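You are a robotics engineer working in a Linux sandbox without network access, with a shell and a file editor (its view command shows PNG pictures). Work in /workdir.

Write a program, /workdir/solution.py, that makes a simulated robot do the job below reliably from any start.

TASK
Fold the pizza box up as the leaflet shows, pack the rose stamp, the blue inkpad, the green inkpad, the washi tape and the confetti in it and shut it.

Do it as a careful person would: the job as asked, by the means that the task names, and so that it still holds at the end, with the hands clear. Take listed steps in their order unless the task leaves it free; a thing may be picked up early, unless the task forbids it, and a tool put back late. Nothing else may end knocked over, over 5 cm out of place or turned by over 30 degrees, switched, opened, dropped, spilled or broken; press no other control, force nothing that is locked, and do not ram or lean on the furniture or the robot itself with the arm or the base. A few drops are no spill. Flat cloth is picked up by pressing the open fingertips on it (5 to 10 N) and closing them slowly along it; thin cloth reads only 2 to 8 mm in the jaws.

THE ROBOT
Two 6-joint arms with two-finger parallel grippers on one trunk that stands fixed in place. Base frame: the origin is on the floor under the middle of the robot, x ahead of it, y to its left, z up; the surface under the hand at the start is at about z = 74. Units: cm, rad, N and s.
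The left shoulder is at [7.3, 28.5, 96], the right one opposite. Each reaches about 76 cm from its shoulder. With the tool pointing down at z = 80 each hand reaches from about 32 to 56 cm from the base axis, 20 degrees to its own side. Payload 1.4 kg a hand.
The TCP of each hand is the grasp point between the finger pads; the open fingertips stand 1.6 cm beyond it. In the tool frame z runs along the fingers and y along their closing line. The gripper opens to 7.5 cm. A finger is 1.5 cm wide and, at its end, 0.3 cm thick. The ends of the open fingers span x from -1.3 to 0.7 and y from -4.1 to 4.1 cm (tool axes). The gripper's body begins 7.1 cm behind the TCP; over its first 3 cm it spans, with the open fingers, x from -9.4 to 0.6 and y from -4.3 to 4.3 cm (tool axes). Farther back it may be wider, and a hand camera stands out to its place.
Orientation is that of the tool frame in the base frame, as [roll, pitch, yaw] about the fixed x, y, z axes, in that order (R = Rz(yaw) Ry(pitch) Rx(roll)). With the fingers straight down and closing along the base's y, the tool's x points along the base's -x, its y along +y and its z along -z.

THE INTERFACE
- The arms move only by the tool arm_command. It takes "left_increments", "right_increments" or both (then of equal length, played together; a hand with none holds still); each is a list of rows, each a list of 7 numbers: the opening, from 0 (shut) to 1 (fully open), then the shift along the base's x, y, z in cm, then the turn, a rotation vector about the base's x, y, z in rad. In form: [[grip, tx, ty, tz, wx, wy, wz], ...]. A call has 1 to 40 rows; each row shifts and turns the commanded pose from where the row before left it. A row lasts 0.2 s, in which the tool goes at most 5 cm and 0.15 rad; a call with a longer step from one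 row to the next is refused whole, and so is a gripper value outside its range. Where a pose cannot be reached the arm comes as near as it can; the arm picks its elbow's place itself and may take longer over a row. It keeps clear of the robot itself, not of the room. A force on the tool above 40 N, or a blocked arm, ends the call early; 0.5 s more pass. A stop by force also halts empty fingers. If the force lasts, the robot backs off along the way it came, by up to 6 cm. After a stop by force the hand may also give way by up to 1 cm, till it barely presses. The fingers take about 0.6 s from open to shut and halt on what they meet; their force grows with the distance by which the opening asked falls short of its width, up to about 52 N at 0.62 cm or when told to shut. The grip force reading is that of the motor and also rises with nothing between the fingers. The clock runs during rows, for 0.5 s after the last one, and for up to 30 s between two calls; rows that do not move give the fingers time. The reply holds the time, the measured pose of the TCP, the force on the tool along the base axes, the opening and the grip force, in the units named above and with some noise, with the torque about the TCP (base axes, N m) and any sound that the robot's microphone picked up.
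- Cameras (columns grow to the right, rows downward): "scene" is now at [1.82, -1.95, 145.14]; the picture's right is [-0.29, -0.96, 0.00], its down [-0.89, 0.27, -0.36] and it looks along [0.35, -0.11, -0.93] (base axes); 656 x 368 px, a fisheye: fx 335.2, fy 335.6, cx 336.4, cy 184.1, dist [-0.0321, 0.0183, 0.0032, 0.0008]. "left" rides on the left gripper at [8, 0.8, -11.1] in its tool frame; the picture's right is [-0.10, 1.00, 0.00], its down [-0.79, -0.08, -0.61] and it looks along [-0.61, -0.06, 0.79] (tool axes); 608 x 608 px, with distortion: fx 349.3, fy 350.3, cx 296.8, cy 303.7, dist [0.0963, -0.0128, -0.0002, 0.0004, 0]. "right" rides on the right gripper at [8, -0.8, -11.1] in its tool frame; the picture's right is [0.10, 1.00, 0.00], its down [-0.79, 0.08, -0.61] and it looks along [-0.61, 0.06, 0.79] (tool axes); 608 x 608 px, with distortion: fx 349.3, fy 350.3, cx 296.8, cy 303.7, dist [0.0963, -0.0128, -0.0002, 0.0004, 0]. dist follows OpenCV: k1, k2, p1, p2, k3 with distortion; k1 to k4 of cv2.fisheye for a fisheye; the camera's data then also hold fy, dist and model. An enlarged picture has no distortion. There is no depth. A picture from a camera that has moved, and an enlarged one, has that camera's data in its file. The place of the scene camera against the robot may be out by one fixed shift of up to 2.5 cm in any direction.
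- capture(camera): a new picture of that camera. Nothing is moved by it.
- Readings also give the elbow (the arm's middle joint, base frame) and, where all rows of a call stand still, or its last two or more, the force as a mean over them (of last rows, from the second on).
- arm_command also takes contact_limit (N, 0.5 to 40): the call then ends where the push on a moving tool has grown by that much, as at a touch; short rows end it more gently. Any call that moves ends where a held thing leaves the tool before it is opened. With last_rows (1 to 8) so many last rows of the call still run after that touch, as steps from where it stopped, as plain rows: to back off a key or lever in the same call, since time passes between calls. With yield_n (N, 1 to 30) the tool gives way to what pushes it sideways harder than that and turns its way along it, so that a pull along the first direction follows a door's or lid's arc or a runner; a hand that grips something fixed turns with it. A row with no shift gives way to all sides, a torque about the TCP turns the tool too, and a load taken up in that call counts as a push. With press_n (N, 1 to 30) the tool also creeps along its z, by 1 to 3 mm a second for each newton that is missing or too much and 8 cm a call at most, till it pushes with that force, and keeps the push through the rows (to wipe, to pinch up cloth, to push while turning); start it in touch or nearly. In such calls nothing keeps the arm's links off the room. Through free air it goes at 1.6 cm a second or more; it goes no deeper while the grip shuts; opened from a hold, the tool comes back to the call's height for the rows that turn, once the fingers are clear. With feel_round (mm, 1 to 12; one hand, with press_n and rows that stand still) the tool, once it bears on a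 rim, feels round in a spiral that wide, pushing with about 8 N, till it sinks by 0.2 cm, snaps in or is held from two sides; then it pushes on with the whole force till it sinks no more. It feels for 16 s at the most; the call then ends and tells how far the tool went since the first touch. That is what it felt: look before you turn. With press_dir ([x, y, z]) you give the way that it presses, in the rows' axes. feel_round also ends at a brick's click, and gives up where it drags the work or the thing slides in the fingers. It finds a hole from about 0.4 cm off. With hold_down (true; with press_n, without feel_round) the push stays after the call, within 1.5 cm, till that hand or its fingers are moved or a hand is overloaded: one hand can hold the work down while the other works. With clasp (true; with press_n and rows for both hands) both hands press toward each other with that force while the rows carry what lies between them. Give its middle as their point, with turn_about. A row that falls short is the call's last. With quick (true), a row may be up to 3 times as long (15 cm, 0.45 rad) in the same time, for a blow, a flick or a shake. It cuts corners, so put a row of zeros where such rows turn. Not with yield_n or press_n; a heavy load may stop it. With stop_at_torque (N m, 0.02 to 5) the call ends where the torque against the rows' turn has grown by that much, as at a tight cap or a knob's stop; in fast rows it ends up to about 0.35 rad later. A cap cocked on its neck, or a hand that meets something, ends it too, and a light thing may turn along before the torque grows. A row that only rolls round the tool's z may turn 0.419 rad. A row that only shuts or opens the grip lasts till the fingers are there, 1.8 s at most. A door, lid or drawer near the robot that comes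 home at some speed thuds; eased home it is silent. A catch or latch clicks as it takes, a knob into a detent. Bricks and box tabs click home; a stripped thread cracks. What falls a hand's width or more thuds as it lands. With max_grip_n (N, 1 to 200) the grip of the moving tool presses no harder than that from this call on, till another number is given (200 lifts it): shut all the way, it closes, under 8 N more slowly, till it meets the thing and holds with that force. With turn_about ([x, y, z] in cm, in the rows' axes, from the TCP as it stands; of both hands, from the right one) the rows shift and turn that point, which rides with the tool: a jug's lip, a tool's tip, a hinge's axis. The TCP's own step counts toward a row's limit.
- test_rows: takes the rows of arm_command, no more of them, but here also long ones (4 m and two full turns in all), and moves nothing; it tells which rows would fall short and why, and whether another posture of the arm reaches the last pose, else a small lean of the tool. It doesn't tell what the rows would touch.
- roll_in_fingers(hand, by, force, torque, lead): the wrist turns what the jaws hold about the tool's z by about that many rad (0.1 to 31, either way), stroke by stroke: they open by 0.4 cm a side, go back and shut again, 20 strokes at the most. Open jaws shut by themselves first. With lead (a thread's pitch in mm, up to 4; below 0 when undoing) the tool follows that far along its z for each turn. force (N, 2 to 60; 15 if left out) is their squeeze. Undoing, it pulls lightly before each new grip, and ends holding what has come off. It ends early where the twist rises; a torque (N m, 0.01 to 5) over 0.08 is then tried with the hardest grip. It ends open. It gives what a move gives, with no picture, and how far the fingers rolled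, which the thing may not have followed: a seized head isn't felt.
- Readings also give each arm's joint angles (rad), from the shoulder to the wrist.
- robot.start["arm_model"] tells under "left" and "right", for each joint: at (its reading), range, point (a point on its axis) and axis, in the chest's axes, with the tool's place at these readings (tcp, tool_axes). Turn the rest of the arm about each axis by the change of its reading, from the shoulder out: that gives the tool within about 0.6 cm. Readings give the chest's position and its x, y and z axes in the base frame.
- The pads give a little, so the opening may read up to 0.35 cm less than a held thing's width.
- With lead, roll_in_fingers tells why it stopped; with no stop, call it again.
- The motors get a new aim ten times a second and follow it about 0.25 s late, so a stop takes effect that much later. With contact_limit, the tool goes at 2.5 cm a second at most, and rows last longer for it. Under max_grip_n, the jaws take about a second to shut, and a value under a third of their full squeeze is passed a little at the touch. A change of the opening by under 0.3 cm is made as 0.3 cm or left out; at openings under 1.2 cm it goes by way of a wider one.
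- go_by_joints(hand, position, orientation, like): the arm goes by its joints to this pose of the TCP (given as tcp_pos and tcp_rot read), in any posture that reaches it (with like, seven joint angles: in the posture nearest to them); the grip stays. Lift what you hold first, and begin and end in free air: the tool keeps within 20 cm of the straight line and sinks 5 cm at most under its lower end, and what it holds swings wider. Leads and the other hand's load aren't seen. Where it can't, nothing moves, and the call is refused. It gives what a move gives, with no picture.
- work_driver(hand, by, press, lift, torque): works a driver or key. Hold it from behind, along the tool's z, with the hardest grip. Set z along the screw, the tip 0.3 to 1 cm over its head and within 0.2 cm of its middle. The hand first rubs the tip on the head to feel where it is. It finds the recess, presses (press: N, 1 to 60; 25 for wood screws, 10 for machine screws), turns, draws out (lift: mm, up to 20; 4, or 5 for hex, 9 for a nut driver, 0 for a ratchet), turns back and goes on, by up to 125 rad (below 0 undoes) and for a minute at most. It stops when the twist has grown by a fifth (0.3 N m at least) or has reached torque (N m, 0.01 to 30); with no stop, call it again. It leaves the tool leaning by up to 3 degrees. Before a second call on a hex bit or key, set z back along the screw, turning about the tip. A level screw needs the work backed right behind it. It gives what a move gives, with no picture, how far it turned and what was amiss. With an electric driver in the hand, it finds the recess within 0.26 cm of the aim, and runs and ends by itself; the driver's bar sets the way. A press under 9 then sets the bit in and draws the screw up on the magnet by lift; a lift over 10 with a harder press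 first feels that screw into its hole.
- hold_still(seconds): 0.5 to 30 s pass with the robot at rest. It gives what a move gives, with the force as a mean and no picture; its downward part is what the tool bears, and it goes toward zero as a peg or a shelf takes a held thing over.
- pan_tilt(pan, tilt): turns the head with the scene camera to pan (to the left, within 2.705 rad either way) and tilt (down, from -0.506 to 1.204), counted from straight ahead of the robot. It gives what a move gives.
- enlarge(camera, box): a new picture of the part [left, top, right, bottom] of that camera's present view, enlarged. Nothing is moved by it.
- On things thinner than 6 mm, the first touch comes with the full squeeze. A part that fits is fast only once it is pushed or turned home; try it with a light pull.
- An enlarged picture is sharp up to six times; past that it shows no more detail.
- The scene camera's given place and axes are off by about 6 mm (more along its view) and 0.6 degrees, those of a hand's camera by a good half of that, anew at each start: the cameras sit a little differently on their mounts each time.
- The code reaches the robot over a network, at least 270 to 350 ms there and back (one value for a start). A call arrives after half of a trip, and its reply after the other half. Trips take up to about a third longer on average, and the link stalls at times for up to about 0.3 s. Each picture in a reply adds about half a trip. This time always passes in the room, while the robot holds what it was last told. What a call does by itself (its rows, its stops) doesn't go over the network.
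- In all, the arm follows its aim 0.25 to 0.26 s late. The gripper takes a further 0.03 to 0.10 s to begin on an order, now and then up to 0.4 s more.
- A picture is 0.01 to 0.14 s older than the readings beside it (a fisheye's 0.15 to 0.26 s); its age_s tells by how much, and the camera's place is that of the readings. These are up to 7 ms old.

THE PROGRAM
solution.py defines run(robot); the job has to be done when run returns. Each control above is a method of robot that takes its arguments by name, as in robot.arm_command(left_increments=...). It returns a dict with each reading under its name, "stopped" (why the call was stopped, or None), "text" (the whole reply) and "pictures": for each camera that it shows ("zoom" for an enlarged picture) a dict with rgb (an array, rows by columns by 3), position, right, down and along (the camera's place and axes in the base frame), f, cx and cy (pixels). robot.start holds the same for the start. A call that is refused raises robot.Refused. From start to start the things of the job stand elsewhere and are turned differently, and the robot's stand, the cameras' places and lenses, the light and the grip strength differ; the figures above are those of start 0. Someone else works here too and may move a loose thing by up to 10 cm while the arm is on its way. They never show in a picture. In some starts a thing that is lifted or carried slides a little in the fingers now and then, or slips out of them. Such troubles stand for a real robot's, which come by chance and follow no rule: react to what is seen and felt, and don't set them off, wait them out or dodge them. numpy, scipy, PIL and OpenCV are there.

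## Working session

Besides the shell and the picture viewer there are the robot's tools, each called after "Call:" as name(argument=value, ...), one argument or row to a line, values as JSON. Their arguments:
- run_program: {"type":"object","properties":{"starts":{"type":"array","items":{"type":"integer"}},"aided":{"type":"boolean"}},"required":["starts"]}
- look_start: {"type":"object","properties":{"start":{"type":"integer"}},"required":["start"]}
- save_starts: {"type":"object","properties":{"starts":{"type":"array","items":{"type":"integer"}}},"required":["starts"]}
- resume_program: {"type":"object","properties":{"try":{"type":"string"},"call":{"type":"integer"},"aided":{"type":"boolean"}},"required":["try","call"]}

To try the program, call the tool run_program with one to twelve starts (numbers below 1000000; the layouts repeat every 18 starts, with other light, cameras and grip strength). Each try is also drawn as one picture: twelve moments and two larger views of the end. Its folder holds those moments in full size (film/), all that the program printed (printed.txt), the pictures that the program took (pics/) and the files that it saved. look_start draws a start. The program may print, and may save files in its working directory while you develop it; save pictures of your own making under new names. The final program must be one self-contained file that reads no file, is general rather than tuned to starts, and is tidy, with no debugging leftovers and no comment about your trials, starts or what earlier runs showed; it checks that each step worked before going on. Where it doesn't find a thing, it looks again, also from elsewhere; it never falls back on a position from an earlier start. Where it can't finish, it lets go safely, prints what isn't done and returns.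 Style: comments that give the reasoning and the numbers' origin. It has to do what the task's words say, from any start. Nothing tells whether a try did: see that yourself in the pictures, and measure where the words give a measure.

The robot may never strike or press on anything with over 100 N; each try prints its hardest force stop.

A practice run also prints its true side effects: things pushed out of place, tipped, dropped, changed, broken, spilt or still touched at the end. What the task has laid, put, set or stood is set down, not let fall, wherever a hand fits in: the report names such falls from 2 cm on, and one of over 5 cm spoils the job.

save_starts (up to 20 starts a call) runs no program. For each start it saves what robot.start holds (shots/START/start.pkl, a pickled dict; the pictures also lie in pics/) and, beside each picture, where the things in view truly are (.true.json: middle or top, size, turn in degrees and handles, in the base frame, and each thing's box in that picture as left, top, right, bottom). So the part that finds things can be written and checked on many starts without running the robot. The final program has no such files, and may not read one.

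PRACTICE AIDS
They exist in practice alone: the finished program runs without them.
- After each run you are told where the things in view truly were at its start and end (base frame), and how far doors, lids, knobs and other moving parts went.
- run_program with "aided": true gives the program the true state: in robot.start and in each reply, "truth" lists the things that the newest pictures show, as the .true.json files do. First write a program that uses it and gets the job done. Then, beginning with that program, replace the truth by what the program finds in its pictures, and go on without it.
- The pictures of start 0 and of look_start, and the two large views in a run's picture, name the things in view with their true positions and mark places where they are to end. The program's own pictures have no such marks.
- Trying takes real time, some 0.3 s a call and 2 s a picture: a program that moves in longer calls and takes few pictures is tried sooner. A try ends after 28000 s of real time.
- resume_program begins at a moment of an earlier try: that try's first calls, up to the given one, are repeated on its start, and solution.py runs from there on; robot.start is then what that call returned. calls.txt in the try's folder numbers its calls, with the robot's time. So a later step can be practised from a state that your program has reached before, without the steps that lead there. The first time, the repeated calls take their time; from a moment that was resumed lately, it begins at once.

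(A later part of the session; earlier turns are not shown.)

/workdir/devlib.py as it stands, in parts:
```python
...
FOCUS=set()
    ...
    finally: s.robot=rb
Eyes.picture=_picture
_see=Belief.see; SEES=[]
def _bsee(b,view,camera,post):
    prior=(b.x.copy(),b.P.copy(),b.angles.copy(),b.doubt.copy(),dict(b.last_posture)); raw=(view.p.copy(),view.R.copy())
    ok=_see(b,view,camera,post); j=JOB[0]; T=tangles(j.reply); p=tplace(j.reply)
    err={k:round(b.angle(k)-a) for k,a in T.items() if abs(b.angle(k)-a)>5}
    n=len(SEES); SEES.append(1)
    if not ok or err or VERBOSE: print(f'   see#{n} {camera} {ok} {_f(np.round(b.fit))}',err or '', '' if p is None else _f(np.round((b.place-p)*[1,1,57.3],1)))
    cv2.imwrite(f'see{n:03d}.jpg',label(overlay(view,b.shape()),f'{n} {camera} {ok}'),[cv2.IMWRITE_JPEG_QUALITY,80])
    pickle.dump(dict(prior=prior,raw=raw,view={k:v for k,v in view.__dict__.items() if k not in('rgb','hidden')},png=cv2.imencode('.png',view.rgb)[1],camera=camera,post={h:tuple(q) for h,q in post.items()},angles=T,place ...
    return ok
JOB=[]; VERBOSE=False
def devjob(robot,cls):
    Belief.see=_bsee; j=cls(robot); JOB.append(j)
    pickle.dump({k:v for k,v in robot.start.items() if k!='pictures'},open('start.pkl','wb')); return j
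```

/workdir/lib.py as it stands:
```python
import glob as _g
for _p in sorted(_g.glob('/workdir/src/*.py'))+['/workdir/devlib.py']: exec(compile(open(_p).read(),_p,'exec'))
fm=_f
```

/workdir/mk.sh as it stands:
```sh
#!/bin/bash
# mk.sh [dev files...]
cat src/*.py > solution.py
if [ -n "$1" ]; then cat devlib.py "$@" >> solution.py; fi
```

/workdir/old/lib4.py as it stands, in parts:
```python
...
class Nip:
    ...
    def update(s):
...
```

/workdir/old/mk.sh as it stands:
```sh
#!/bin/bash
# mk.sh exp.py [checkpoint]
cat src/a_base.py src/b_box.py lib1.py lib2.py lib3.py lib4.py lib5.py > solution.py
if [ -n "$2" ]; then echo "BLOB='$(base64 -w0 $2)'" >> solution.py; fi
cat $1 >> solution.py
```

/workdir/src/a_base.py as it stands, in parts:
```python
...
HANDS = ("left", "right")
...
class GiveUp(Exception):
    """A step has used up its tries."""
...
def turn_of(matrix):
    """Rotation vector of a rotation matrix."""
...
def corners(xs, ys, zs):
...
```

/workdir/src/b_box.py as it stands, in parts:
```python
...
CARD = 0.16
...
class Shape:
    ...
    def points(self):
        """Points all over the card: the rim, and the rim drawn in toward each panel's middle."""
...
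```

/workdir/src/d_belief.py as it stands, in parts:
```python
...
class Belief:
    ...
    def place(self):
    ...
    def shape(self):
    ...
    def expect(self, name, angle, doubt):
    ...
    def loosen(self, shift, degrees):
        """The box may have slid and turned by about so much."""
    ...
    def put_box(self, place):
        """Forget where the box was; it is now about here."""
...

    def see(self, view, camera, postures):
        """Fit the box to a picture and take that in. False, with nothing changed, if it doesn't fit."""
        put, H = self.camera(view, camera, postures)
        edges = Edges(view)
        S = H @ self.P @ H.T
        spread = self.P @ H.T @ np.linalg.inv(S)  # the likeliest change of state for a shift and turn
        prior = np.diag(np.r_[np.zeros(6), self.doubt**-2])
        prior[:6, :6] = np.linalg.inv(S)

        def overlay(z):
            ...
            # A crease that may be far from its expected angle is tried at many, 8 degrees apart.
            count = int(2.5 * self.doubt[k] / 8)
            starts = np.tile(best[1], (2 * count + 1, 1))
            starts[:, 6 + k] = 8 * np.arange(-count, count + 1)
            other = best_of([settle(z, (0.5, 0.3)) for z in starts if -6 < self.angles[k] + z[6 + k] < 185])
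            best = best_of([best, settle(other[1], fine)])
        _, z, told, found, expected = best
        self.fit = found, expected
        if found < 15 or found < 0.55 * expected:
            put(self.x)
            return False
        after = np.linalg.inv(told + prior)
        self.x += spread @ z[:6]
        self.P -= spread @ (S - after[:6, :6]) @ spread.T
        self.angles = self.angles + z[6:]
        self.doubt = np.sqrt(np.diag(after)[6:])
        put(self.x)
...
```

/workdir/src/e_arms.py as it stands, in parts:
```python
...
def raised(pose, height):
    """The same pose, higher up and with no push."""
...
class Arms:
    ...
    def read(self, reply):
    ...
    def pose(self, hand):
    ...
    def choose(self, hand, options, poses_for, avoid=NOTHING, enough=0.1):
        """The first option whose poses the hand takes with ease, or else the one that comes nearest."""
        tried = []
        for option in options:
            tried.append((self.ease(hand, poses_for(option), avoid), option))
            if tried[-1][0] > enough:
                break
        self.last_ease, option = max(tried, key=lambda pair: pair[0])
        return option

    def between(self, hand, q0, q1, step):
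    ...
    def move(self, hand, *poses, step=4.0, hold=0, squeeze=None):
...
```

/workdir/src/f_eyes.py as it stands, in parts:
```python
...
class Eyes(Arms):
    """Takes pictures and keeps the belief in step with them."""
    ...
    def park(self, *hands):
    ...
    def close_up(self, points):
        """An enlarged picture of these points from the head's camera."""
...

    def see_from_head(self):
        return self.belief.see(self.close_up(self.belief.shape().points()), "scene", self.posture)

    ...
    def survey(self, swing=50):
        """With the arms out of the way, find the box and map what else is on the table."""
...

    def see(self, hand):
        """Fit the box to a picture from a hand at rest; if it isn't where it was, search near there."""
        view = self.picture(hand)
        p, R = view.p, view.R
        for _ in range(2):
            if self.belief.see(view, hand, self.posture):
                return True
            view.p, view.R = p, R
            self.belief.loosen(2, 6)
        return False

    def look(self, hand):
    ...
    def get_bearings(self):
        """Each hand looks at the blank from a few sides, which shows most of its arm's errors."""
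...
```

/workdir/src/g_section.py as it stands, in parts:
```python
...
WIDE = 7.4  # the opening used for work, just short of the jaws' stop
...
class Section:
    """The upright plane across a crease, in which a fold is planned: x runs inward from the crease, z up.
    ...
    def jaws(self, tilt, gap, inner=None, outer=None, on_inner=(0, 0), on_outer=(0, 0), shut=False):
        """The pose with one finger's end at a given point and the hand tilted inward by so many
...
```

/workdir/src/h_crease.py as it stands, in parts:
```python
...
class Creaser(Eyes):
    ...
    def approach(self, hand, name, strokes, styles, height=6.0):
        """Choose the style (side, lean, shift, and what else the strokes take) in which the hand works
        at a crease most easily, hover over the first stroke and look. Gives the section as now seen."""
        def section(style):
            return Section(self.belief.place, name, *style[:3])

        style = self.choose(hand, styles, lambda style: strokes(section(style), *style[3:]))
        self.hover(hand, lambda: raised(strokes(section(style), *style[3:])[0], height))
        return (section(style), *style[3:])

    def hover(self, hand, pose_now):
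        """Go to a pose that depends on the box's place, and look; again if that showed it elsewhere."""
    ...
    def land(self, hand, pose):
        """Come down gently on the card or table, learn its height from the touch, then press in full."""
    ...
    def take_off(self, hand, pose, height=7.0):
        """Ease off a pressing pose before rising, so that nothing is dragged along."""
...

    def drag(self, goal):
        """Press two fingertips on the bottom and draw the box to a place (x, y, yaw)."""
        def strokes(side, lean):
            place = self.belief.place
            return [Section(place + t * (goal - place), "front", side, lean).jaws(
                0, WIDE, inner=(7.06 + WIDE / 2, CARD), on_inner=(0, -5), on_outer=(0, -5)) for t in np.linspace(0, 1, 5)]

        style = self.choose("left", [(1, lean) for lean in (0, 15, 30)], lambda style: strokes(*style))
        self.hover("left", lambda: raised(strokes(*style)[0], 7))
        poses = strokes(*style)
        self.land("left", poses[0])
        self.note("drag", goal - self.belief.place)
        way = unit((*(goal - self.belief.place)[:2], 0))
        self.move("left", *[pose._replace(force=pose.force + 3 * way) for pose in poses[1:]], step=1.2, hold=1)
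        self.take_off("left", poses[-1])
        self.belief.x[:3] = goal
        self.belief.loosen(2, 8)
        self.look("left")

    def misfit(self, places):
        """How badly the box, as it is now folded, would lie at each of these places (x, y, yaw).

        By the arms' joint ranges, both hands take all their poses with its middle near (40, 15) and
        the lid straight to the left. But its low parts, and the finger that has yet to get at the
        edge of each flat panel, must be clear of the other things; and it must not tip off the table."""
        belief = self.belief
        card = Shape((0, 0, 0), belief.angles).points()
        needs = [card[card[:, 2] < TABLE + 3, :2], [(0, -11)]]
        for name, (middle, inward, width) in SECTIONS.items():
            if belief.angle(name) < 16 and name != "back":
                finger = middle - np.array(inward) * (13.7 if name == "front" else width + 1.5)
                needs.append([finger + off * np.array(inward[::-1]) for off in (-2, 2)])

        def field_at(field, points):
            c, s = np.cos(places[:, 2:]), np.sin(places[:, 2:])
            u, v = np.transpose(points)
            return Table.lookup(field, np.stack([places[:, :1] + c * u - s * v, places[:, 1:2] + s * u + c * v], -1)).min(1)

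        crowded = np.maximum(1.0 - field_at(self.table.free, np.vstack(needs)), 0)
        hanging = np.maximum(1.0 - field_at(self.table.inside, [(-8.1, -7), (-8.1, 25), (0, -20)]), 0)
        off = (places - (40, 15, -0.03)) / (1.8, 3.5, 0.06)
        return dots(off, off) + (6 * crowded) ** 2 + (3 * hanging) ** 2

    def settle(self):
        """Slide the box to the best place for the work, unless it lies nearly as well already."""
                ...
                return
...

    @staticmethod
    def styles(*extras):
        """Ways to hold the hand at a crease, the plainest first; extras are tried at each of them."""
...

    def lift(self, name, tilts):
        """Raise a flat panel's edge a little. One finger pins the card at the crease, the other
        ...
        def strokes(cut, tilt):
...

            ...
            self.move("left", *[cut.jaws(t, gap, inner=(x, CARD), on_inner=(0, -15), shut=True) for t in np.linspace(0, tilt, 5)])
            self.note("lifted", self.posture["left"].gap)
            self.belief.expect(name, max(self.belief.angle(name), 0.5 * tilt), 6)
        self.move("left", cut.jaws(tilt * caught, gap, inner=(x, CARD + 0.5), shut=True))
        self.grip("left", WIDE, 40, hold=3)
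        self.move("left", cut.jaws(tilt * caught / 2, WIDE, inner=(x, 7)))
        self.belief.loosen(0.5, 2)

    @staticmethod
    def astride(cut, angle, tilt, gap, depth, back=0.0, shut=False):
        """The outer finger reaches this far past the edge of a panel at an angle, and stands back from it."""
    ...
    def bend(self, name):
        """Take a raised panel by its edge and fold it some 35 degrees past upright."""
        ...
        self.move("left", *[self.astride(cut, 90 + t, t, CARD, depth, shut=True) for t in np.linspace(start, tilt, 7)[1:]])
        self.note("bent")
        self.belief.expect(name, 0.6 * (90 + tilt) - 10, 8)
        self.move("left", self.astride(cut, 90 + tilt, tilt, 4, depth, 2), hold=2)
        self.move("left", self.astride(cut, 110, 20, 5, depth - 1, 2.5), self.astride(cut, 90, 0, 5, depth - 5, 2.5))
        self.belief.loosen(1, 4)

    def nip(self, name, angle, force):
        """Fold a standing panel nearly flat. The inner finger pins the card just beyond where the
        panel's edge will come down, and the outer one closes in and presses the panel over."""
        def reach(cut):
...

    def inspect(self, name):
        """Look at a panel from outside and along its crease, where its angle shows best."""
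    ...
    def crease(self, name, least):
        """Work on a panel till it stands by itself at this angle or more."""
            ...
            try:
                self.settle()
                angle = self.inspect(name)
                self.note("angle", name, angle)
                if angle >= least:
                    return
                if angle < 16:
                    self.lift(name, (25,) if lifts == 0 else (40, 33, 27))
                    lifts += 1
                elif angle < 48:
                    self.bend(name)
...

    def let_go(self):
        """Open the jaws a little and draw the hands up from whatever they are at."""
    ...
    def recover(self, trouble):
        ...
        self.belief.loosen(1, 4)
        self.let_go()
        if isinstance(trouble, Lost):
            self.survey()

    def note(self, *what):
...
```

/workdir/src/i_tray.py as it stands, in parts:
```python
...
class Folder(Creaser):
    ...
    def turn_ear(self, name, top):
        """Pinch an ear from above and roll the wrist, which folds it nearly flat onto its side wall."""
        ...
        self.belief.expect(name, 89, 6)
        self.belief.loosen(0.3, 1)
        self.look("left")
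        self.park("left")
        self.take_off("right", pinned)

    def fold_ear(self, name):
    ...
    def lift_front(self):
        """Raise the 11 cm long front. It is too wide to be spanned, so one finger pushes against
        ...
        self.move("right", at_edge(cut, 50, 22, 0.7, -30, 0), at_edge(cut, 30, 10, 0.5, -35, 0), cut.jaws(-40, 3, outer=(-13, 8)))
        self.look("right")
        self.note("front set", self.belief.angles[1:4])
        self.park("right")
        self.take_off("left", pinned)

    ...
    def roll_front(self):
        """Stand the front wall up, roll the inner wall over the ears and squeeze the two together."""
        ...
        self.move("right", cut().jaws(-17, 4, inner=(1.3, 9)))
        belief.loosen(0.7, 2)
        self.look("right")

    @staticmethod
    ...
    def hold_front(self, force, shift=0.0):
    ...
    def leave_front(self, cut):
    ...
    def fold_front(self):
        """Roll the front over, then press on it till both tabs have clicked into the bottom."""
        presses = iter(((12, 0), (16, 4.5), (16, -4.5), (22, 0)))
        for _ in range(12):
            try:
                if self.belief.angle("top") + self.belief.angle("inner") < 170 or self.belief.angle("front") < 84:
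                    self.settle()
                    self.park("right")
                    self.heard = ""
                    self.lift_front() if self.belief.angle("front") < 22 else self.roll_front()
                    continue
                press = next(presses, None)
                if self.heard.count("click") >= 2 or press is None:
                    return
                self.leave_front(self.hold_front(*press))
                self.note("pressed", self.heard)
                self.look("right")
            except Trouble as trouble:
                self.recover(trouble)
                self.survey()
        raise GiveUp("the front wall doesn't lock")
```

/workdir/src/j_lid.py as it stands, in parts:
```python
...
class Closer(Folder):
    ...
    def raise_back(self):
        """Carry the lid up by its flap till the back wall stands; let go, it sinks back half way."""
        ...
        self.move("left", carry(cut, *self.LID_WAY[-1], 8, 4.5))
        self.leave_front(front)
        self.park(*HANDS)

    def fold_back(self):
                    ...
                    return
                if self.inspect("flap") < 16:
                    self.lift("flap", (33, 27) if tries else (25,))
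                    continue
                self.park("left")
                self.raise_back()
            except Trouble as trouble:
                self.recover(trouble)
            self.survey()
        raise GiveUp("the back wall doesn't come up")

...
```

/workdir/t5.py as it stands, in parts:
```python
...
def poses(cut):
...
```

```bash
cd /workdir && grep -n "def " old/lib5.py | cut -c1-120; grep -n "def press\|def squash\|def flat" -A22 old/lib[45].py | cut -c1-250 | head -70; grep -ln "wing" old/e*.py
```

```text
1:def best_pose(b,h,tip,cands):
7:def hold(b,h,u,v,top,x,N=10,leans=(20,25,30,35,40,45),g=0):
12:def unhold(b,h,tip,R): b.path(h,[(tip,R,b.grip[h],(0,0,0)),(tip+UP*9,R,b.grip[h],(0,0,0))])
13:def support(R,n,depth):
16:def ear(b,su,sv,top,xdir,h='left',rad=4.2,depth=2):
19:    def P(e,back=0,F=0):
28:def feasible(b,h,poses):
33:def ear(b,su,sv,top,h='left',depth=2):
35:    def P(e,sx,gap=0,up=0,M=0):
41:    def A(gap,up): p=P(0,sx,gap,up); return (p[0],P(e0,sx)[1],p[2],p[3])
46:def look(b,cam='scene'):
49:def dvec(phi): phi=np.radians(phi); return np.array([-np.cos(phi),np.sin(phi)])
50:def nvec(phi): phi=np.radians(phi); return np.array([np.sin(phi),np.cos(phi)])
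51:def flap_pt(f,a,r): return np.array([0,.08])+5.17*dvec(f)+.58*dvec(f+a/2)+r*dvec(f+a)-.08*nvec(f+a)
52:def two(n,inner,outer,Fi=(0,0),Fo=(0,0),g=None):
56:def flatten(n,a=5.2,N=14,rr=3.2,top=150,forces=(3,6,10),G=40):
58:    def Q(th,rr,N,F=0):
71:def front_lift(b):
73:    def Pd(f,a,s,T,F=(0,0)):
81:    def engage(): b.path('right',[n.out(T,gap,-12,.05,F=(0,-3)),n.out(T,gap,-10.84,.05,F=(7,-3))],step=.7,hold=1)
82:    def back(): b.path('right',[n.out(T,gap,-12.5,.5)],step=1.5); fsay(n,'back')
86:def fsay(n,tag):
89:def flat(n,a=5.0,N=14,rr=2.8,top=172,forces=((155,3),(172,5))):
91:    def Q(th,rr,N,F=0):
103:def lidpt(be,ga,s,off=0):
107:def vpose(b,cB,u,vz,T,g,F=(0,0),sx=-1):
110:def vpose(b,cB,u,vz,T,g,F=(0,0),sx=-1,lean=0):
113:def fl(be,ga,th,r,off=0): return lidpt(be,ga,13.2+r*np.cos(np.radians(th))-off*np.sin(np.radians(th)),r*np.sin(np.ra
114:def vpose(b,cB,u,vz,T,g,F=(0,0),sx=-1,lean=0):
old/lib5.py:56:def flatten(n,a=5.2,N=14,rr=3.2,top=150,forces=(3,6,10),G=40):
old/lib5.py-57-    b=n.b; h=n.h; r=np.radians
old/lib5.py-58-    def Q(th,rr,N,F=0):
old/lib5.py-59-        o=rr*dvec(th)-.08*nvec(th)+[0,.08]; f=F*nvec(th)
old/lib5.py-60-        return two(n,np.array([a,.3]),o,(-f[0],-N),f)
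old/lib5.py-61-    T0=r(8)
old/lib5.py-62-    b.path(h,[n.pt(T0,7.4,a,7)],kw=dict(max_grip_n=G)); b.cap(h); n.update()
old/lib5.py-63-    b.path(h,[n.pt(T0,7.4,a,1.5)],step=2); b.path(h,[n.pt(T0,7.4,a,.2,4)],step=.4,hold=1); b.local[h][2]-=n.state()[3]-.2
old/lib5.py-64-    b.path(h,[n.pt(T0,7.4,a,.2,N)],hold=1); n.say('land')
old/lib5.py-65-    b.path(h,[n.pt(r(t),g,a,.25,N) for t,g in ((14,6.9),(22,6.4),(29,5.8))]+[Q(120,rr,N),Q(138,rr,N,1)],hold=1); n.say('up')
old/lib5.py-66-    for F in forces:
old/lib5.py-67-        b.path(h,[Q(top,rr,N-4,F)],hold=2); n.say(str(F))
old/lib5.py-68-    b.path(h,[Q(th,rr,N) for th in (140,120)]+[n.pt(r(t),g,a,.25,N) for t,g in ((25,5.6),(15,6.8),(8,7.4))]); n.say('back')
old/lib5.py-69-    b.path(h,[n.pt(T0,7.4,a,1),n.pt(T0,7.4,a,7)]); n.say('free')
old/lib5.py-70-
old/lib5.py-71-def front_lift(b):
old/lib5.py-72-    n=Nip(b,'right','front wall',side=1); r=np.radians
old/lib5.py-73-    def Pd(f,a,s,T,F=(0,0)):
old/lib5.py-74-        beta=90+T; E=flap_pt(f,a,5.09)
old/lib5.py-75-        p=E-s*dvec(beta) if f+a<beta else flap_pt(f,a,5.09-s)
old/lib5.py-76-        return n.out(r(T),3,p[0],max(p[1],.05),None,F)
old/lib5.py-77-    T=r(-8); gap=3; F=4; b.local['right']=np.r_[-.7*n.inw[:2],0]
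old/lib5.py-78-    b.path('right',[n.out(T,gap,-12.5,4)]); b.cap('right'); n.update()
--
old/lib5.py:89:def flat(n,a=5.0,N=14,rr=2.8,top=172,forces=((155,3),(172,5))):
old/lib5.py-90-    r=np.radians; h=n.h; b=n.b
old/lib5.py-91-    def Q(th,rr,N,F=0):
old/lib5.py-92-        o=rr*dvec(th)-.08*nvec(th)+[0,.08]; f=F*nvec(th)
old/lib5.py-93-        return two(n,np.array([a,.3]),o,(-f[0],-N),f)
old/lib5.py-94-    T0=r(8)
old/lib5.py-95-    b.path(h,[n.pt(T0,7.4,a,7)],kw=dict(max_grip_n=40)); b.cap(h); n.update()
old/lib5.py-96-    b.path(h,[n.pt(T0,7.4,a,1.5)],step=2); b.path(h,[n.pt(T0,7.4,a,.2,4)],step=.4,hold=1); b.local[h][2]-=n.state()[3]-.2
old/lib5.py-97-    b.path(h,[n.pt(T0,7.4,a,.2,N)],hold=1); n.say('land')
old/lib5.py-98-    b.path(h,[n.pt(r(t),g,a,.25,N) for t,g in ((14,6.9),(21,6.2),(27,5.5))]+[Q(120,rr,N),Q(138,rr,N,1)],hold=1); n.say('up')
old/lib5.py-99-    for th,F in forces:
old/lib5.py-100-        b.path(h,[Q(th,rr,N-6,F)],hold=2); n.say(str(F))
old/lib5.py-101-    b.path(h,[Q(th,rr,N) for th in (150,140,120)]+[n.pt(r(t),g,a,.25,N) for t,g in ((25,5.6),(15,6.8),(8,7.4))]); n.say('back')
old/lib5.py-102-    b.path(h,[n.pt(T0,7.4,a,1),n.pt(T0,7.4,a,7)]); n.say('free')
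old/lib5.py-103-def lidpt(be,ga,s,off=0):
old/lib5.py-104-    """(v,z) of a point s along the lid, off on its inner side"""
old/lib5.py-105-    d=lambda a:np.array([np.cos(np.radians(a)),np.sin(np.radians(a))])
old/lib5.py-106-    return np.array([7.06,.08])+5.14*d(be)+s*d(be+ga)+off*d(be+ga+90)
old/lib5.py-107-def vpose(b,cB,u,vz,T,g,F=(0,0),sx=-1):
old/lib5.py-108-    c,B=cB; T=np.radians(T); R=frame(B@[0,np.sin(T),-np.cos(T)],B@[sx,0,0])
old/lib5.py-109-    return c+B@np.r_[u,vz],R,g,B@np.r_[0,F]
old/lib5.py-110-def vpose(b,cB,u,vz,T,g,F=(0,0),sx=-1,lean=0):
old/lib5.py-111-    c,B=cB; T=np.radians(T); R=frame(B@[np.tan(np.radians(lean)),np.sin(T),-np.cos(T)],B@[sx,0,0])
old/e18.py
old/e19.py
old/e20.py
old/e24.py
old/e26.py
```

```bash
cd /workdir && for f in $(grep -l "flat(\|flatten(" old/e*.py); do echo "== $f"; grep -n "flat(\|flatten(" $f | cut -c1-200; done; for r in runs/0{2[6-9],3[0-9],4[0-9]}_start16; do if grep -qE "^(land|up|back|free)|^[0-9]+ " $r/printed.txt 2>/dev/null && grep -q "def run" $r/solution.py && sed -n '/^def run/,$p' $r/solution.py | grep -q "flat"; then echo "## $r"; grep -E "(land|up|back|free|^ *[0-9]+ )" $r/printed.txt | cut -c1-170 | head -16; fi; done | head -90
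```

```text
== old/e15.py
3:    flatten(Nip(b,'left','left side')); flatten(Nip(b,'left','right side'),forces=(3,6))
== old/e19.py
6:    def flat(n,a=5.0,N=14,rr=2.8,top=172):
20:    flat(n,top=160); b.local['left'][:2]=0
21:    flat(Nip(b,'left','right lid wing'),a=4.6,top=160)
22:    flat(Nip(b,'left','lid flap'))
== old/e20.py
12:    flat(n,forces=((155,3),(163,6))); b.local['left'][:2]=0
== old/e24.py
11:    flat(n,forces=((155,3),(163,6))); b.local['left'][:2]=0
12:    flat(Nip(b,'left','right lid wing'),a=4.6,forces=((150,2),(155,3)))
== old/e26.py
3:    flat(Nip(b,'left','right lid wing'),a=4.6,forces=((155,3),(165,6)))
## runs/047_start16
  land: T 7 gap 7.38 x 4.79 z 0.10 Fz 15 G 0 box [39.8, 13.0, 74.1] -1.0 t0 LS=89 RS=90 LBE=88 RBE=88 FL=1 LW=84 RW=83
  up: T 32 gap 3.06 x 4.85 z -0.18 Fz 11 G 0 box [39.9, 13.0, 74.1] -1.0 t0 LS=89 RS=90 LBE=88 RBE=88 FL=1 LW=84 RW=143
  back: T 8 gap 7.35 x 4.54 z 0.10 Fz 14 G 0 box [39.9, 13.0, 74.1] -1.0 t0 LS=89 RS=90 LBE=88 RBE=88 FL=1 LW=84 RW=94
  free: T 8 gap 7.35 x 4.48 z 6.80 Fz -2 G 0 box [39.9, 13.0, 74.1] -1.0 t0 LS=89 RS=90 LBE=88 RBE=88 FL=1 LW=84 RW=94
  free: T 12 gap 7.47 x 0.66 z 6.79 Fz -2 G 0 box [39.9, 13.3, 74.1] -1.0 t0 LS=89 RS=90 LBE=88 RBE=88 FL=11 LW=84 RW=94
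  free: T 17 gap 7.50 x 0.66 z 6.65 Fz -2 G 0 box [39.9, 12.9, 74.1] -1.0 t0 LS=89 RS=90 LBE=88 RBE=87 FL=21 LW=84 RW=93
40 8 [18.06 10.33] [ 3.4 -3. ] [-7.06  4.44] [-1.1  5.7] box [40.4, 12.9, 74.1] -2.0 t0 LS=89 RS=90 FW=90 WT=84 IW=96 BW=10 LID=1 FL=63 LW=84 RW=93
60 8 [13.91 13.52] [ 2.2 -1.3] [-7.05  4.44] [-1.6  4.8] box [40.4, 12.9, 74.1] -2.0 t0 LS=89 RS=90 LBE=88 FW=90 WT=84 IW=96 LID=1 FL=63 LW=84 RW=93
80 10 [ 8.33 15.03] [ 2.4 -0.4] [-7.06  4.44] [-0.8  5. ] box [40.4, 12.9, 74.1] -2.0 t0 LS=89 RS=90 LBE=88 RBE=87 FW=90 WT=84 IW=96 BW=10 LID=1 LW=84
90 15 [ 4.85 14.9 ] [0.2 1.3] [-7.05  4.44] [-2.3  5.4] box [40.4, 12.9, 74.1] -2.0 t0 LS=89 RS=90 LBE=88 RBE=87 FW=90 WT=84 IW=96 BW=10 LID=1 LW=84
90 35 [ 1.58 13.92] [2.1 0.3] [-7.05  4.44] [-1.6  5.6] box [40.4, 12.9, 74.1] -2.0 t0 LS=89 RS=90 LBE=88 RBE=87 FW=90 WT=84 IW=96 BW=9 LID=1 LW=84
90 46 [ 0.04 12.69] [0.5 1.8] [-7.05  4.43] [-0.9  5.7] box [40.4, 12.9, 74.1] -2.0 t0 LS=89 RS=90 LBE=88 RBE=87 FW=90 WT=84 IW=96 BW=9 LID=1
90 83 [-2.56  6.38] [2.4 1. ] [-11.92  11.71] [ 0.7 -1.3] box [40.4, 13.0, 74.1] -3.0 t0 LS=89 RS=90 LBE=88 RBE=87 FW=90 WT=84 IW=96 BW=9 LID=1
90 89 [-2.74  5.41] [1.9 0.6] [-11.93  11.71] [0.8 0. ] box [40.4, 13.0, 74.1] -3.0 t0 LS=89 RS=90 LBE=88 RBE=87 FW=90 WT=84 IW=96 BW=9 LID=1
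free [-2.76  6.36] [ 1.7 -1. ] [-11.93  11.72] [ 0.6 -1.1] box [40.4, 13.0, 74.1] -3.0 t0 LS=89 RS=90 LBE=88 RBE=87 FW=90 WT=84 IW=96 BW=9 LID=1
free [-2.8   7.83] [0.3 0.3] [-11.94  11.72] [0.8 0. ] box [40.4, 13.0, 74.1] -3.0 t0 LS=89 RS=90 LBE=88 RBE=87 FW=90 WT=84 IW=96 BW=9 LID=1
```

```bash
cd /workdir && for r in runs/0[2-5][0-9]_start16; do if sed -n '/^def run/,$p' $r/solution.py 2>/dev/null | grep -q "flat"; then echo "## $r"; grep -E "^  (up|[0-9]+|back):" $r/printed.txt | sed -E 's/box \[[^]]*\] \S+ t\S+//' | cut -c1-120 | head -14; fi; done | head -70; ls runs/058_start1/pics | tail -3; python3 mont.py 2 700 runs/058_start1/see04{6,7}.jpg; grep -n -B8 -A3 "40 N" runs/058_start1/printed.txt | cut -c1-150 | tail -12
```

```text
## runs/031_start16
  up: T 25 gap 5.73 x 5.04 z 0.31 Fz 14 G 0  LS=101 RS=86 RBE=-8
  120: T 31 gap 4.50 x 5.12 z 0.38 Fz 16 G 0  LS=119 RS=86 RFE=-7 RBE=-8
  140: T 30 gap 3.57 x 5.04 z 0.40 Fz 14 G 0  LS=135 RS=86 RFE=-7 RBE=-8
  155: T 26 gap 3.00 x 4.47 z 0.38 Fz 13 G 3  LS=140 RS=85 LFE=-7 LBE=-7 RBE=-8
  170: T 16 gap 2.52 x 3.32 z 0.27 Fz 14 G 3  LS=139 RS=85 LFE=-8 LBE=-7 RBE=-8
  back: T 12 gap 7.35 x 3.22 z 0.17 Fz 18 G 0  LS=80 RS=85 RBE=-8
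  up: T 24 gap 5.73 x 5.45 z -0.04 Fz 15 G 0  LS=80 RS=104 RFE=-7 RBE=-8
  120: T 30 gap 4.50 x 5.44 z -0.15 Fz 14 G 0  LS=80 RS=122 RFE=-7 RBE=-8
  140: T 29 gap 3.54 x 5.36 z -0.10 Fz 10 G 0  LS=80 RS=138 RFE=-7 RBE=-8
  155: T 24 gap 3.00 x 5.17 z 0.03 Fz 13 G 3  LS=80 RS=145 RFE=-13 RBE=-13
  170: T 14 gap 2.46 x 4.20 z 0.28 Fz 13 G 1  LS=80 RS=145 RFE=-16 RBE=-16
  back: T 10 gap 7.41 x 4.63 z 0.05 Fz 16 G 0  LS=79 RS=87 RFE=-6 RBE=-7
## runs/032_start16
  up: T 35 gap 3.45 x 5.02 z 0.41 Fz 16 G 0  LS=134 RS=86 RFE=-7 RBE=-8
  3: T 32 gap 2.88 x 4.57 z 0.44 Fz 12 G 2  LS=139 RS=86 LFE=-7 RFE=-7 LBE=-7 RBE=-8
  6: T 32 gap 2.88 x 4.57 z 0.38 Fz 16 G 1  LS=140 RS=86 LFE=-9 RFE=-7 LBE=-9 RBE=-8
  10: T 32 gap 2.88 x 4.69 z 0.32 Fz 19 G 2  LS=141 RS=86 LFE=-10 RFE=-7 LBE=-10 RBE=-8
  back: T 11 gap 7.35 x 4.20 z 0.16 Fz 14 G 0  LS=82 RS=86 RBE=-8
  up: T 33 gap 3.54 x 5.61 z -0.07 Fz 14 G 1  LS=82 RS=141 RFE=-12 RBE=-12
  3: T 30 gap 2.91 x 5.32 z 0.12 Fz 10 G 3  LS=82 RS=146 RFE=-17 RBE=-17
  6: T 30 gap 2.91 x 5.49 z 0.02 Fz 12 G 3  LS=82 RS=148 RFE=-21 RBE=-21
  back: T 8 gap 7.35 x 5.30 z 0.08 Fz 16 G 0  LS=82 RS=88 RFE=-6 RBE=-7
## runs/037_start16
  up: T 30 gap 3.27 x 4.58 z 0.38 Fz 16 G 0  LS=89 RS=89 LBE=88 RBE=87 FL=73 LW=16 RW=61
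  3: T 24 gap 2.61 x 4.42 z 0.36 Fz 12 G 0  LS=89 RS=89 LBE=88 RBE=87 FL=73 LW=16 RW=61
  5: T 20 gap 2.61 x 4.39 z 0.30 Fz 14 G 0  LS=89 RS=89 LBE=88 RBE=87 FL=73 LW=16 RW=61
  8: T 15 gap 2.25 x 4.29 z 0.25 Fz 17 G 0  LS=89 RS=89 LBE=88 RBE=87 FL=73 LW=16 RW=61
  back: T 10 gap 7.38 x 4.18 z 0.16 Fz 13 G 0  LS=89 RS=89 LBE=88 RBE=87 FL=73 LW=16 RW=61
  up: T 32 gap 3.24 x 5.21 z -0.24 Fz 12 G 0  LS=89 RS=89 LBE=88 RBE=87 FL=73 LW=16 RW=134
  3: T 26 gap 2.40 x 4.90 z -0.10 Fz 8 G 0  LS=89 RS=89 LBE=88 RBE=87 FL=73 LW=16 RW=151
  5: T 22 gap 2.07 x 4.91 z -0.08 Fz 9 G 0  LS=89 RS=89 LBE=88 RBE=87 FL=73 LW=16 RW=160
  8: T 17 gap 2.04 x 4.91 z -0.05 Fz 11 G 0  LS=89 RS=89 LBE=88 RBE=87 FL=73 LW=16 RW=164
  back: T 9 gap 7.38 x 4.66 z 0.09 Fz 14 G 0  LS=89 RS=89 LBE=88 RBE=87 FL=73 LW=16 RW=91
  up: T 29 gap 3.36 x 4.99 z 0.21 Fz 14 G 0  LS=89 RS=89 LBE=88 RBE=87 FL=140 LW=16 RW=91
  3: T 24 gap 2.61 x 4.72 z 0.24 Fz 11 G 0  LS=89 RS=89 LBE=88 RBE=87 FL=156 LW=16 RW=91
  5: T 8 gap 2.22 x 4.68 z 0.20 Fz 12 G 0  LS=89 RS=89 LBE=88 RBE=87 FL=172 LW=16 RW=91
  8: T 2 gap 2.22 x 4.67 z 0.38 Fz 18 G 0  LS=89 RS=89 LBE=88 RBE=87 FL=172 LW=16 RW=91
## runs/038_start16
## runs/039_start16
  up: T 31 gap 3.42 x 4.64 z 0.38 Fz 17 G 0  RS=91 RBE=87 FW=90 WT=82 IW=97 FL=97 LW=126
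  3: T 24 gap 2.70 x 4.47 z 0.37 Fz 11 G 0  RS=91 RBE=87 FW=90 WT=82 IW=97 FL=97 LW=146
  6: T 18 gap 2.34 x 4.34 z 0.29 Fz 16 G 0  RS=91 RBE=87 FW=90 WT=82 IW=97 FL=97 LW=158
  back: T 10 gap 7.38 x 4.14 z 0.15 Fz 16 G 0  RS=91 RBE=87 FW=90 WT=82 IW=97 FL=97 LW=84
## runs/044_start16
  up: T 30 gap 3.36 x 4.85 z 0.36 Fz 15 G 0  LS=89 RS=90 LBE=88 RBE=88 FL=1 LW=129 RW=61
  3: T 24 gap 2.64 x 4.67 z 0.37 Fz 11 G 0  LS=89 RS=90 LBE=88 RBE=88 FL=1 LW=148 RW=61
  6: T 17 gap 2.28 x 4.51 z 0.29 Fz 15 G 0  LS=89 RS=90 LBE=88 RBE=88 FL=1 LW=160 RW=61
  back: T 10 gap 7.32 x 4.34 z 0.14 Fz 18 G 0  LS=89 RS=90 LBE=88 RBE=88 FL=1 LW=85 RW=61
  up: T 32 gap 3.06 x 4.93 z -0.27 Fz 11 G 0  LS=89 RS=90 LBE=88 RBE=88 FL=1 LW=84 RW=135
  2: T 29 gap 2.55 x 4.61 z -0.05 Fz 5 G 0  LS=89 RS=90 LBE=88 RBE=88 FL=1 LW=84 RW=146
  3: T 26 gap 2.22 x 4.60 z -0.03 Fz 7 G 0  LS=89 RS=90 LBE=88 RBE=88 FL=1 LW=84 RW=153
  back: T 8 gap 7.38 x 4.38 z 0.09 Fz 14 G 0  LS=89 RS=90 LBE=88 RBE=88 FL=1 LW=84 RW=83
## runs/047_start16
  up: T 32 gap 3.06 x 4.85 z -0.18 Fz 11 G 0  LS=89 RS=90 LBE=88 RBE=88 FL=1 LW=84 RW=143
  3: T 26 gap 2.34 x 4.81 z -0.04 Fz 7 G 0  LS=89 RS=90 LBE=88 RBE=88 FL=1 LW=84 RW=157
  6: T 16 gap 1.98 x 4.78 z -0.04 Fz 11 G 0  LS=89 RS=90 LBE=88 RBE=88 FL=1 LW=84 RW=168
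  back: T 8 gap 7.35 x 4.54 z 0.10 Fz 14 G 0  LS=89 RS=90 LBE=88 RBE=88 FL=1 LW=84 RW=94
233_left.png
243_left.json
243_left.png
84-   see#44 left True [81 93] {'sideL': 20} [-0.5 -0.2 0.9]
85-332 touch [-0.23 0.18 -0.27] | sideL=61 sideR=63 [40 14.8 -5]
86-337 nip 4.56 158.93 6 0 | sideL=61 sideR=140 [40.1 14.8 -4]
87-342 settle [39.79 14.64 -0.07] 0.5 [40.25 15.25 -0.04] 0.05 | sideL=61 sideR=76 [39.8 14.8 -5]
88-   see#45 left True [66 71] {'sideL': 20} [-0.4 0 1.2]
89-343 angle sideR 77.19 | sideL=61 sideR=76 [39.8 14.8 -5]
90-   see#46 left True [81 96] {'sideL': 20} [-0.4 -0 1]
91-350 touch [-0.36 0.23 -0.18] | sideL=61 sideR=76 [39.8 14.8 -5]
92:trying again: stopped: stopped in row 6 (left hand): the force on the tool passed its limit at 40 N (the readings are from after the stop); the com
93-356 settle [39.48 14.79 -0.07] 0.51 [40.25 15.25 -0.04] 0.05 | sideL=61 sideR=76 [38.1 15 -6]
94-   see#48 left True [67 78] {'sideL': 20} [-0.2 -0 1.1]
95-360 angle sideR 78.55 | sideL=61 sideR=76 [38.1 15 -6]
```

```bash
cd /workdir && python3 - <<'E'
p='src/h_crease.py'; s=open(p).read()
a=s.index('    def drag(self'); b=s.index('    def misfit')
s=s[:a]+'''    def drag(self, goal):
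        """Press two fingertips on the bottom and draw the box to a place (x, y, yaw).

        The table's friction holds the soft arm back by a centimetre or two, so the aim is moved
        on by what is missing, and taken back before the fingers lift."""
        def pressing(place, lean):
            return Section(place, "front", 1, lean).jaws(0, WIDE, inner=(7.06 + WIDE / 2, CARD), on_inner=(0, -4.5), on_outer=(0, -4.5))

        lean = self.choose("left", (0, 12, 24, 34), lambda lean: [
            raised(pressing(place, lean), height) for place in (self.belief.place, goal) for height in (0, 7)])
        self.hover("left", lambda: raised(pressing(self.belief.place, lean), 7))
        start = aim = got = self.belief.place.copy()
        self.land("left", pressing(start, lean))
        began = self.pose("left")
        for _ in range(5):
            way = np.linspace(aim, aim + goal - got, 4)
            self.move("left", *[pressing(place, lean) for place in way[1:]], step=1.2, hold=1)
            now = self.pose("left")
            aim, got = way[-1], start + (*(now.tip - began.tip)[:2], turn_of(now.R @ began.R.T)[2])
            self.note("drag", goal - start, got - start, aim - start)
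            if (np.abs(goal - got) < (0.4, 0.4, 0.03)).all() or (np.abs(aim - got) > (4, 4, 0.4)).any():
                break
        self.belief.x[:3] = got
        self.belief.loosen(1, 6)
        self.move("left", pressing(got, lean))
        self.take_off("left", pressing(got, lean))

'''+s[b:]
s=s.replace('def misfit(self, places):','def misfit(self, places, best_x):').replace('(40, 15, -0.03)) / (1.8, 3.5, 0.06)','(best_x, 15, -0.03)) / (1.2, 3.0, 0.06)')
a=s.index('    def settle(self'); b=s.index('    @staticmethod\n    def styles')
s=s[:a]+'''    def settle(self, best_x=40.0):
        """Slide the box to the best place for the work, unless it lies nearly as well already."""
        places = corners(np.arange(35, 44, 0.5), np.arange(10, 33, 0.75), np.arange(-0.2, 0.15, 0.04))
        for _ in range(3):
            misfit = self.misfit(np.vstack([self.belief.place, places]), best_x)
            goal = places[misfit[1:].argmin()]
            self.note("settle", self.belief.place, misfit[0], goal, misfit.min())
            if misfit[0] < misfit.min() + 4 or (np.abs(goal - self.belief.place) < (0.9, 0.9, 0.06)).all():
                return
            self.drag(goal)
            self.inspect()

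'''+s[b:]
s=s.replace('''        style = self.choose(hand, styles, lambda style: strokes(section(style), *style[3:]))
        self.hover(hand, lambda: raised(strokes(section(style), *style[3:])[0], height))
''','''        def poses(style):
            first, *rest = strokes(section(style), *style[3:])
            return [raised(first, height), first, *rest]

        style = self.choose(hand, styles, poses)
        self.note("style", name, style, self.last_ease)
        self.hover(hand, lambda: poses(style)[0])
''')
a=s.index('        self.note("bent")'); b=s.index('    def nip(')
s=s[:a]+'''        self.note("bent")
        self.belief.expect(name, 0.6 * (90 + tilt) - 12, 8)
        # Let go of while bent, the card would shove the box away.
        self.move("left", *[self.astride(cut, 90 + t, t, CARD, depth, shut=True) for t in np.linspace(tilt, start, 5)[1:]])
        self.move("left", self.astride(cut, 90 + start, start, 3, depth, 1.8), hold=2)
        self.move("left", self.astride(cut, 90 + start, start, 3, depth - 5, 1.8))
        self.belief.loosen(1, 4)

'''+s[b:]
a=s.index('    def inspect('); b=s.index('    def let_go')
s=s[:a]+'''    def crease(self, name, least, over):
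        """Work on a panel till it stands by itself at the least angle, folding it over to another.

        The hand leans outward at times, so near panels need room before the robot, and far ones reach."""
        lifts = nips = 0
        for _ in range(14):
            angle = self.belief.angle(name)
            self.note("angle", name, angle)
            if angle >= least - 3 * max(nips - 1, 0):
                return
            try:
                self.settle(37.5 if name.endswith("R") else 40.5)
                if angle < 16:
                    self.lift(name, (25,) if lifts == 0 else (40, 33, 27))
                    lifts += 1
                elif angle < 48:
                    self.bend(name)
                else:
                    self.nip(name, over + 3 * nips, 5 + nips)
                    nips += 1
            except Trouble as trouble:
                self.belief.expect(name, self.belief.angle(name), 20)
                self.recover(trouble)
            self.inspect()
        raise GiveUp(f"the crease of the {name} doesn't hold")

'''+s[b:]
s=s.replace('''        self.let_go()
        if isinstance(trouble, Lost):
            self.survey()
''','''        self.let_go()
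''')
open(p,'w').write(s)

p='src/e_arms.py'; s=open(p).read()
s=s.replace('''        """The first option whose poses the hand takes with ease, or else the one that comes nearest."""''','''        """The first option whose poses the hand takes with ease, or else about as well as any other's."""''')
s=s.replace('''        self.last_ease, option = max(tried, key=lambda pair: pair[0])
        return option
''','''        best = max(ease for ease, _ in tried)
        self.last_ease, option = next(pair for pair in tried if pair[0] >= best - 0.025)
        return option
''')
open(p,'w').write(s)

p='src/f_eyes.py'; s=open(p).read()
s=s.replace('''    def see(self, hand):
''','''    def inspect(self):
        """Take the arms away and look at the whole box, whose creases creep and whose place may have changed."""
        self.park(*HANDS)
        belief = self.belief
        belief.doubt = np.where(belief.angles > 3, np.maximum(belief.doubt, 3), belief.doubt)
        if not self.see_from_head(0.7):
            self.survey()

    def see(self, hand):
''')
s=s.replace('''    def see_from_head(self):
        return self.belief.see(self.close_up(self.belief.shape().points()), "scene", self.posture)''','''    def see_from_head(self, share=0.55):
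        return self.belief.see(self.close_up(self.belief.shape().points()), "scene", self.posture, share)''')
open(p,'w').write(s)

p='src/d_belief.py'; s=open(p).read()
s=s.replace('def see(self, view, camera, postures):','def see(self, view, camera, postures, share=0.55):').replace('found < 0.55 * expected','found < share * expected')
s=s.replace('''"""Fit the box to a picture and take that in. False, with nothing changed, if it doesn't fit."""''','''"""Fit the box to a picture and take that in; not so, and False, unless this share of its edges is found."""''')
open(p,'w').write(s)

p='devlib.py'; s=open(p).read()
s=s.replace('def _bsee(b,view,camera,post):','def _bsee(b,view,camera,post,*a):').replace('_see(b,view,camera,post)','_see(b,view,camera,post,*a)')
s=s.replace('''JOB=[]; VERBOSE=False
def devjob(robot,cls):
''','''JOB=[]; VERBOSE=False
_print=print
def devjob(robot,cls):
    global print
    log=open('log.txt','w',buffering=1)
    def print(*a): _print(*a,file=log)
''')
s=s.replace('''Eyes.picture=_picture
''','''Eyes.picture=_picture
_cu=Eyes.close_up
def _close_up(s,pts):
    rb=s.robot
    class W:
        def enlarge(_,**k):
            r=rb.enlarge(**k); s.reply=dict(s.reply,truth=r.get('truth',[])); return r
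    s.robot=W()
    try: return _cu(s,pts)
    finally: s.robot=rb
Eyes.close_up=_close_up
''')
s=s.replace("if not ok or err or VERBOSE:","if not ok or err or VERBOSE or camera=='scene':")
open(p,'w').write(s)
E
grep -n "survey()" src/*.py
```

```text
src/f_eyes.py:78:            self.survey()
src/i_tray.py:79:                self.survey()
src/i_tray.py:225:                self.survey()
src/j_lid.py:53:            self.survey()
```

```bash
cd /workdir && python3 - <<'E'
p='src/i_tray.py'; s=open(p).read()
s=s.replace('''                self.settle()
                self.park("left")
                self.turn_ear(name, 168 + min(tries, 2))
            except Trouble as trouble:
                self.recover(trouble)
                self.survey()
''','''                self.settle()
                self.turn_ear(name, 168 + min(tries, 2))
            except Trouble as trouble:
                self.recover(trouble)
            self.inspect()
''')
s=s.replace('''        self.belief.loosen(0.3, 1)
        self.look("left")
        self.park("left")
''','''        self.belief.loosen(0.5, 2)
        self.park("left")
''')
s=s.replace('''        self.look("right")
        self.note("front set", self.belief.angles[1:4])
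        self.park("right")
''','''        self.belief.loosen(0.5, 2)
        self.park("right")
''')
s=s.replace('''        belief.loosen(0.7, 2)
        self.look("right")
''','''        belief.loosen(0.7, 2)
''')
a=s.index('        for _ in range(12):')
s=s[:a]+'''        for _ in range(12):
            self.note("front is", self.belief.angles[1:4], self.heard)
            try:
                if self.belief.angle("top") + self.belief.angle("inner") < 170 or self.belief.angle("front") < 84:
                    self.settle()
                    self.heard = ""
                    self.lift_front() if self.belief.angle("front") < 22 else self.roll_front()
                else:
                    press = next(presses, None)
                    if self.heard.count("click") >= 2 or press is None:
                        return
                    self.leave_front(self.hold_front(*press))
            except Trouble as trouble:
                self.recover(trouble)
            self.inspect()
        raise GiveUp("the front wall doesn't lock")


'''
open(p,'w').write(s)
p='src/j_lid.py'; s=open(p).read()
s=s.replace('''                if self.inspect("flap") < 16:
                    self.lift("flap", (33, 27) if tries else (25,))
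                    continue
                self.park("left")
                self.raise_back()
            except Trouble as trouble:
                self.recover(trouble)
            self.survey()
''','''                self.settle()
                if self.belief.angle("flap") < 16:
                    self.lift("flap", (40, 33, 27) if tries else (25,))
                else:
                    self.raise_back()
            except Trouble as trouble:
                self.recover(trouble)
            self.inspect()
''')
s=s.replace('''        self.leave_front(front)
        self.park(*HANDS)
''','''        self.leave_front(front)
''')
open(p,'w').write(s)
p='src/h_crease.py'; s=open(p).read()
s=s.replace('''            self.note("lifted", self.posture["left"].gap)
            self.belief.expect(name, max(self.belief.angle(name), 0.5 * tilt), 6)
''','''            self.note("lifted", self.posture["left"].gap)
        self.belief.expect(name, max(self.belief.angle(name), 0.4 * tilt), 7)
''')
open(p,'w').write(s)
E
cat > x2.py <<'E'
def run(robot):
    j=devjob(robot,Closer); FOCUS.update({'sideL','sideR'})
    j.belief.put_box([40,15,0]); j.survey(180); j.get_bearings(); j.survey()
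    j.crease('sideR',78,150); j.crease('sideL',78,150); j.note('sides')
    FOCUS.update({'earFL','earFR','earBL','earBR'})
    for e in ('earBL','earBR','earFL','earFR'): j.fold_ear(e)
    FOCUS.update({'front','top','inner'}); FOCUS.difference_update({'earBL','earBR'})
    j.fold_front(); j.note('done')
E
./mk.sh x2.py && python3 -c "import solution" && echo ok
```

```text
ok
```

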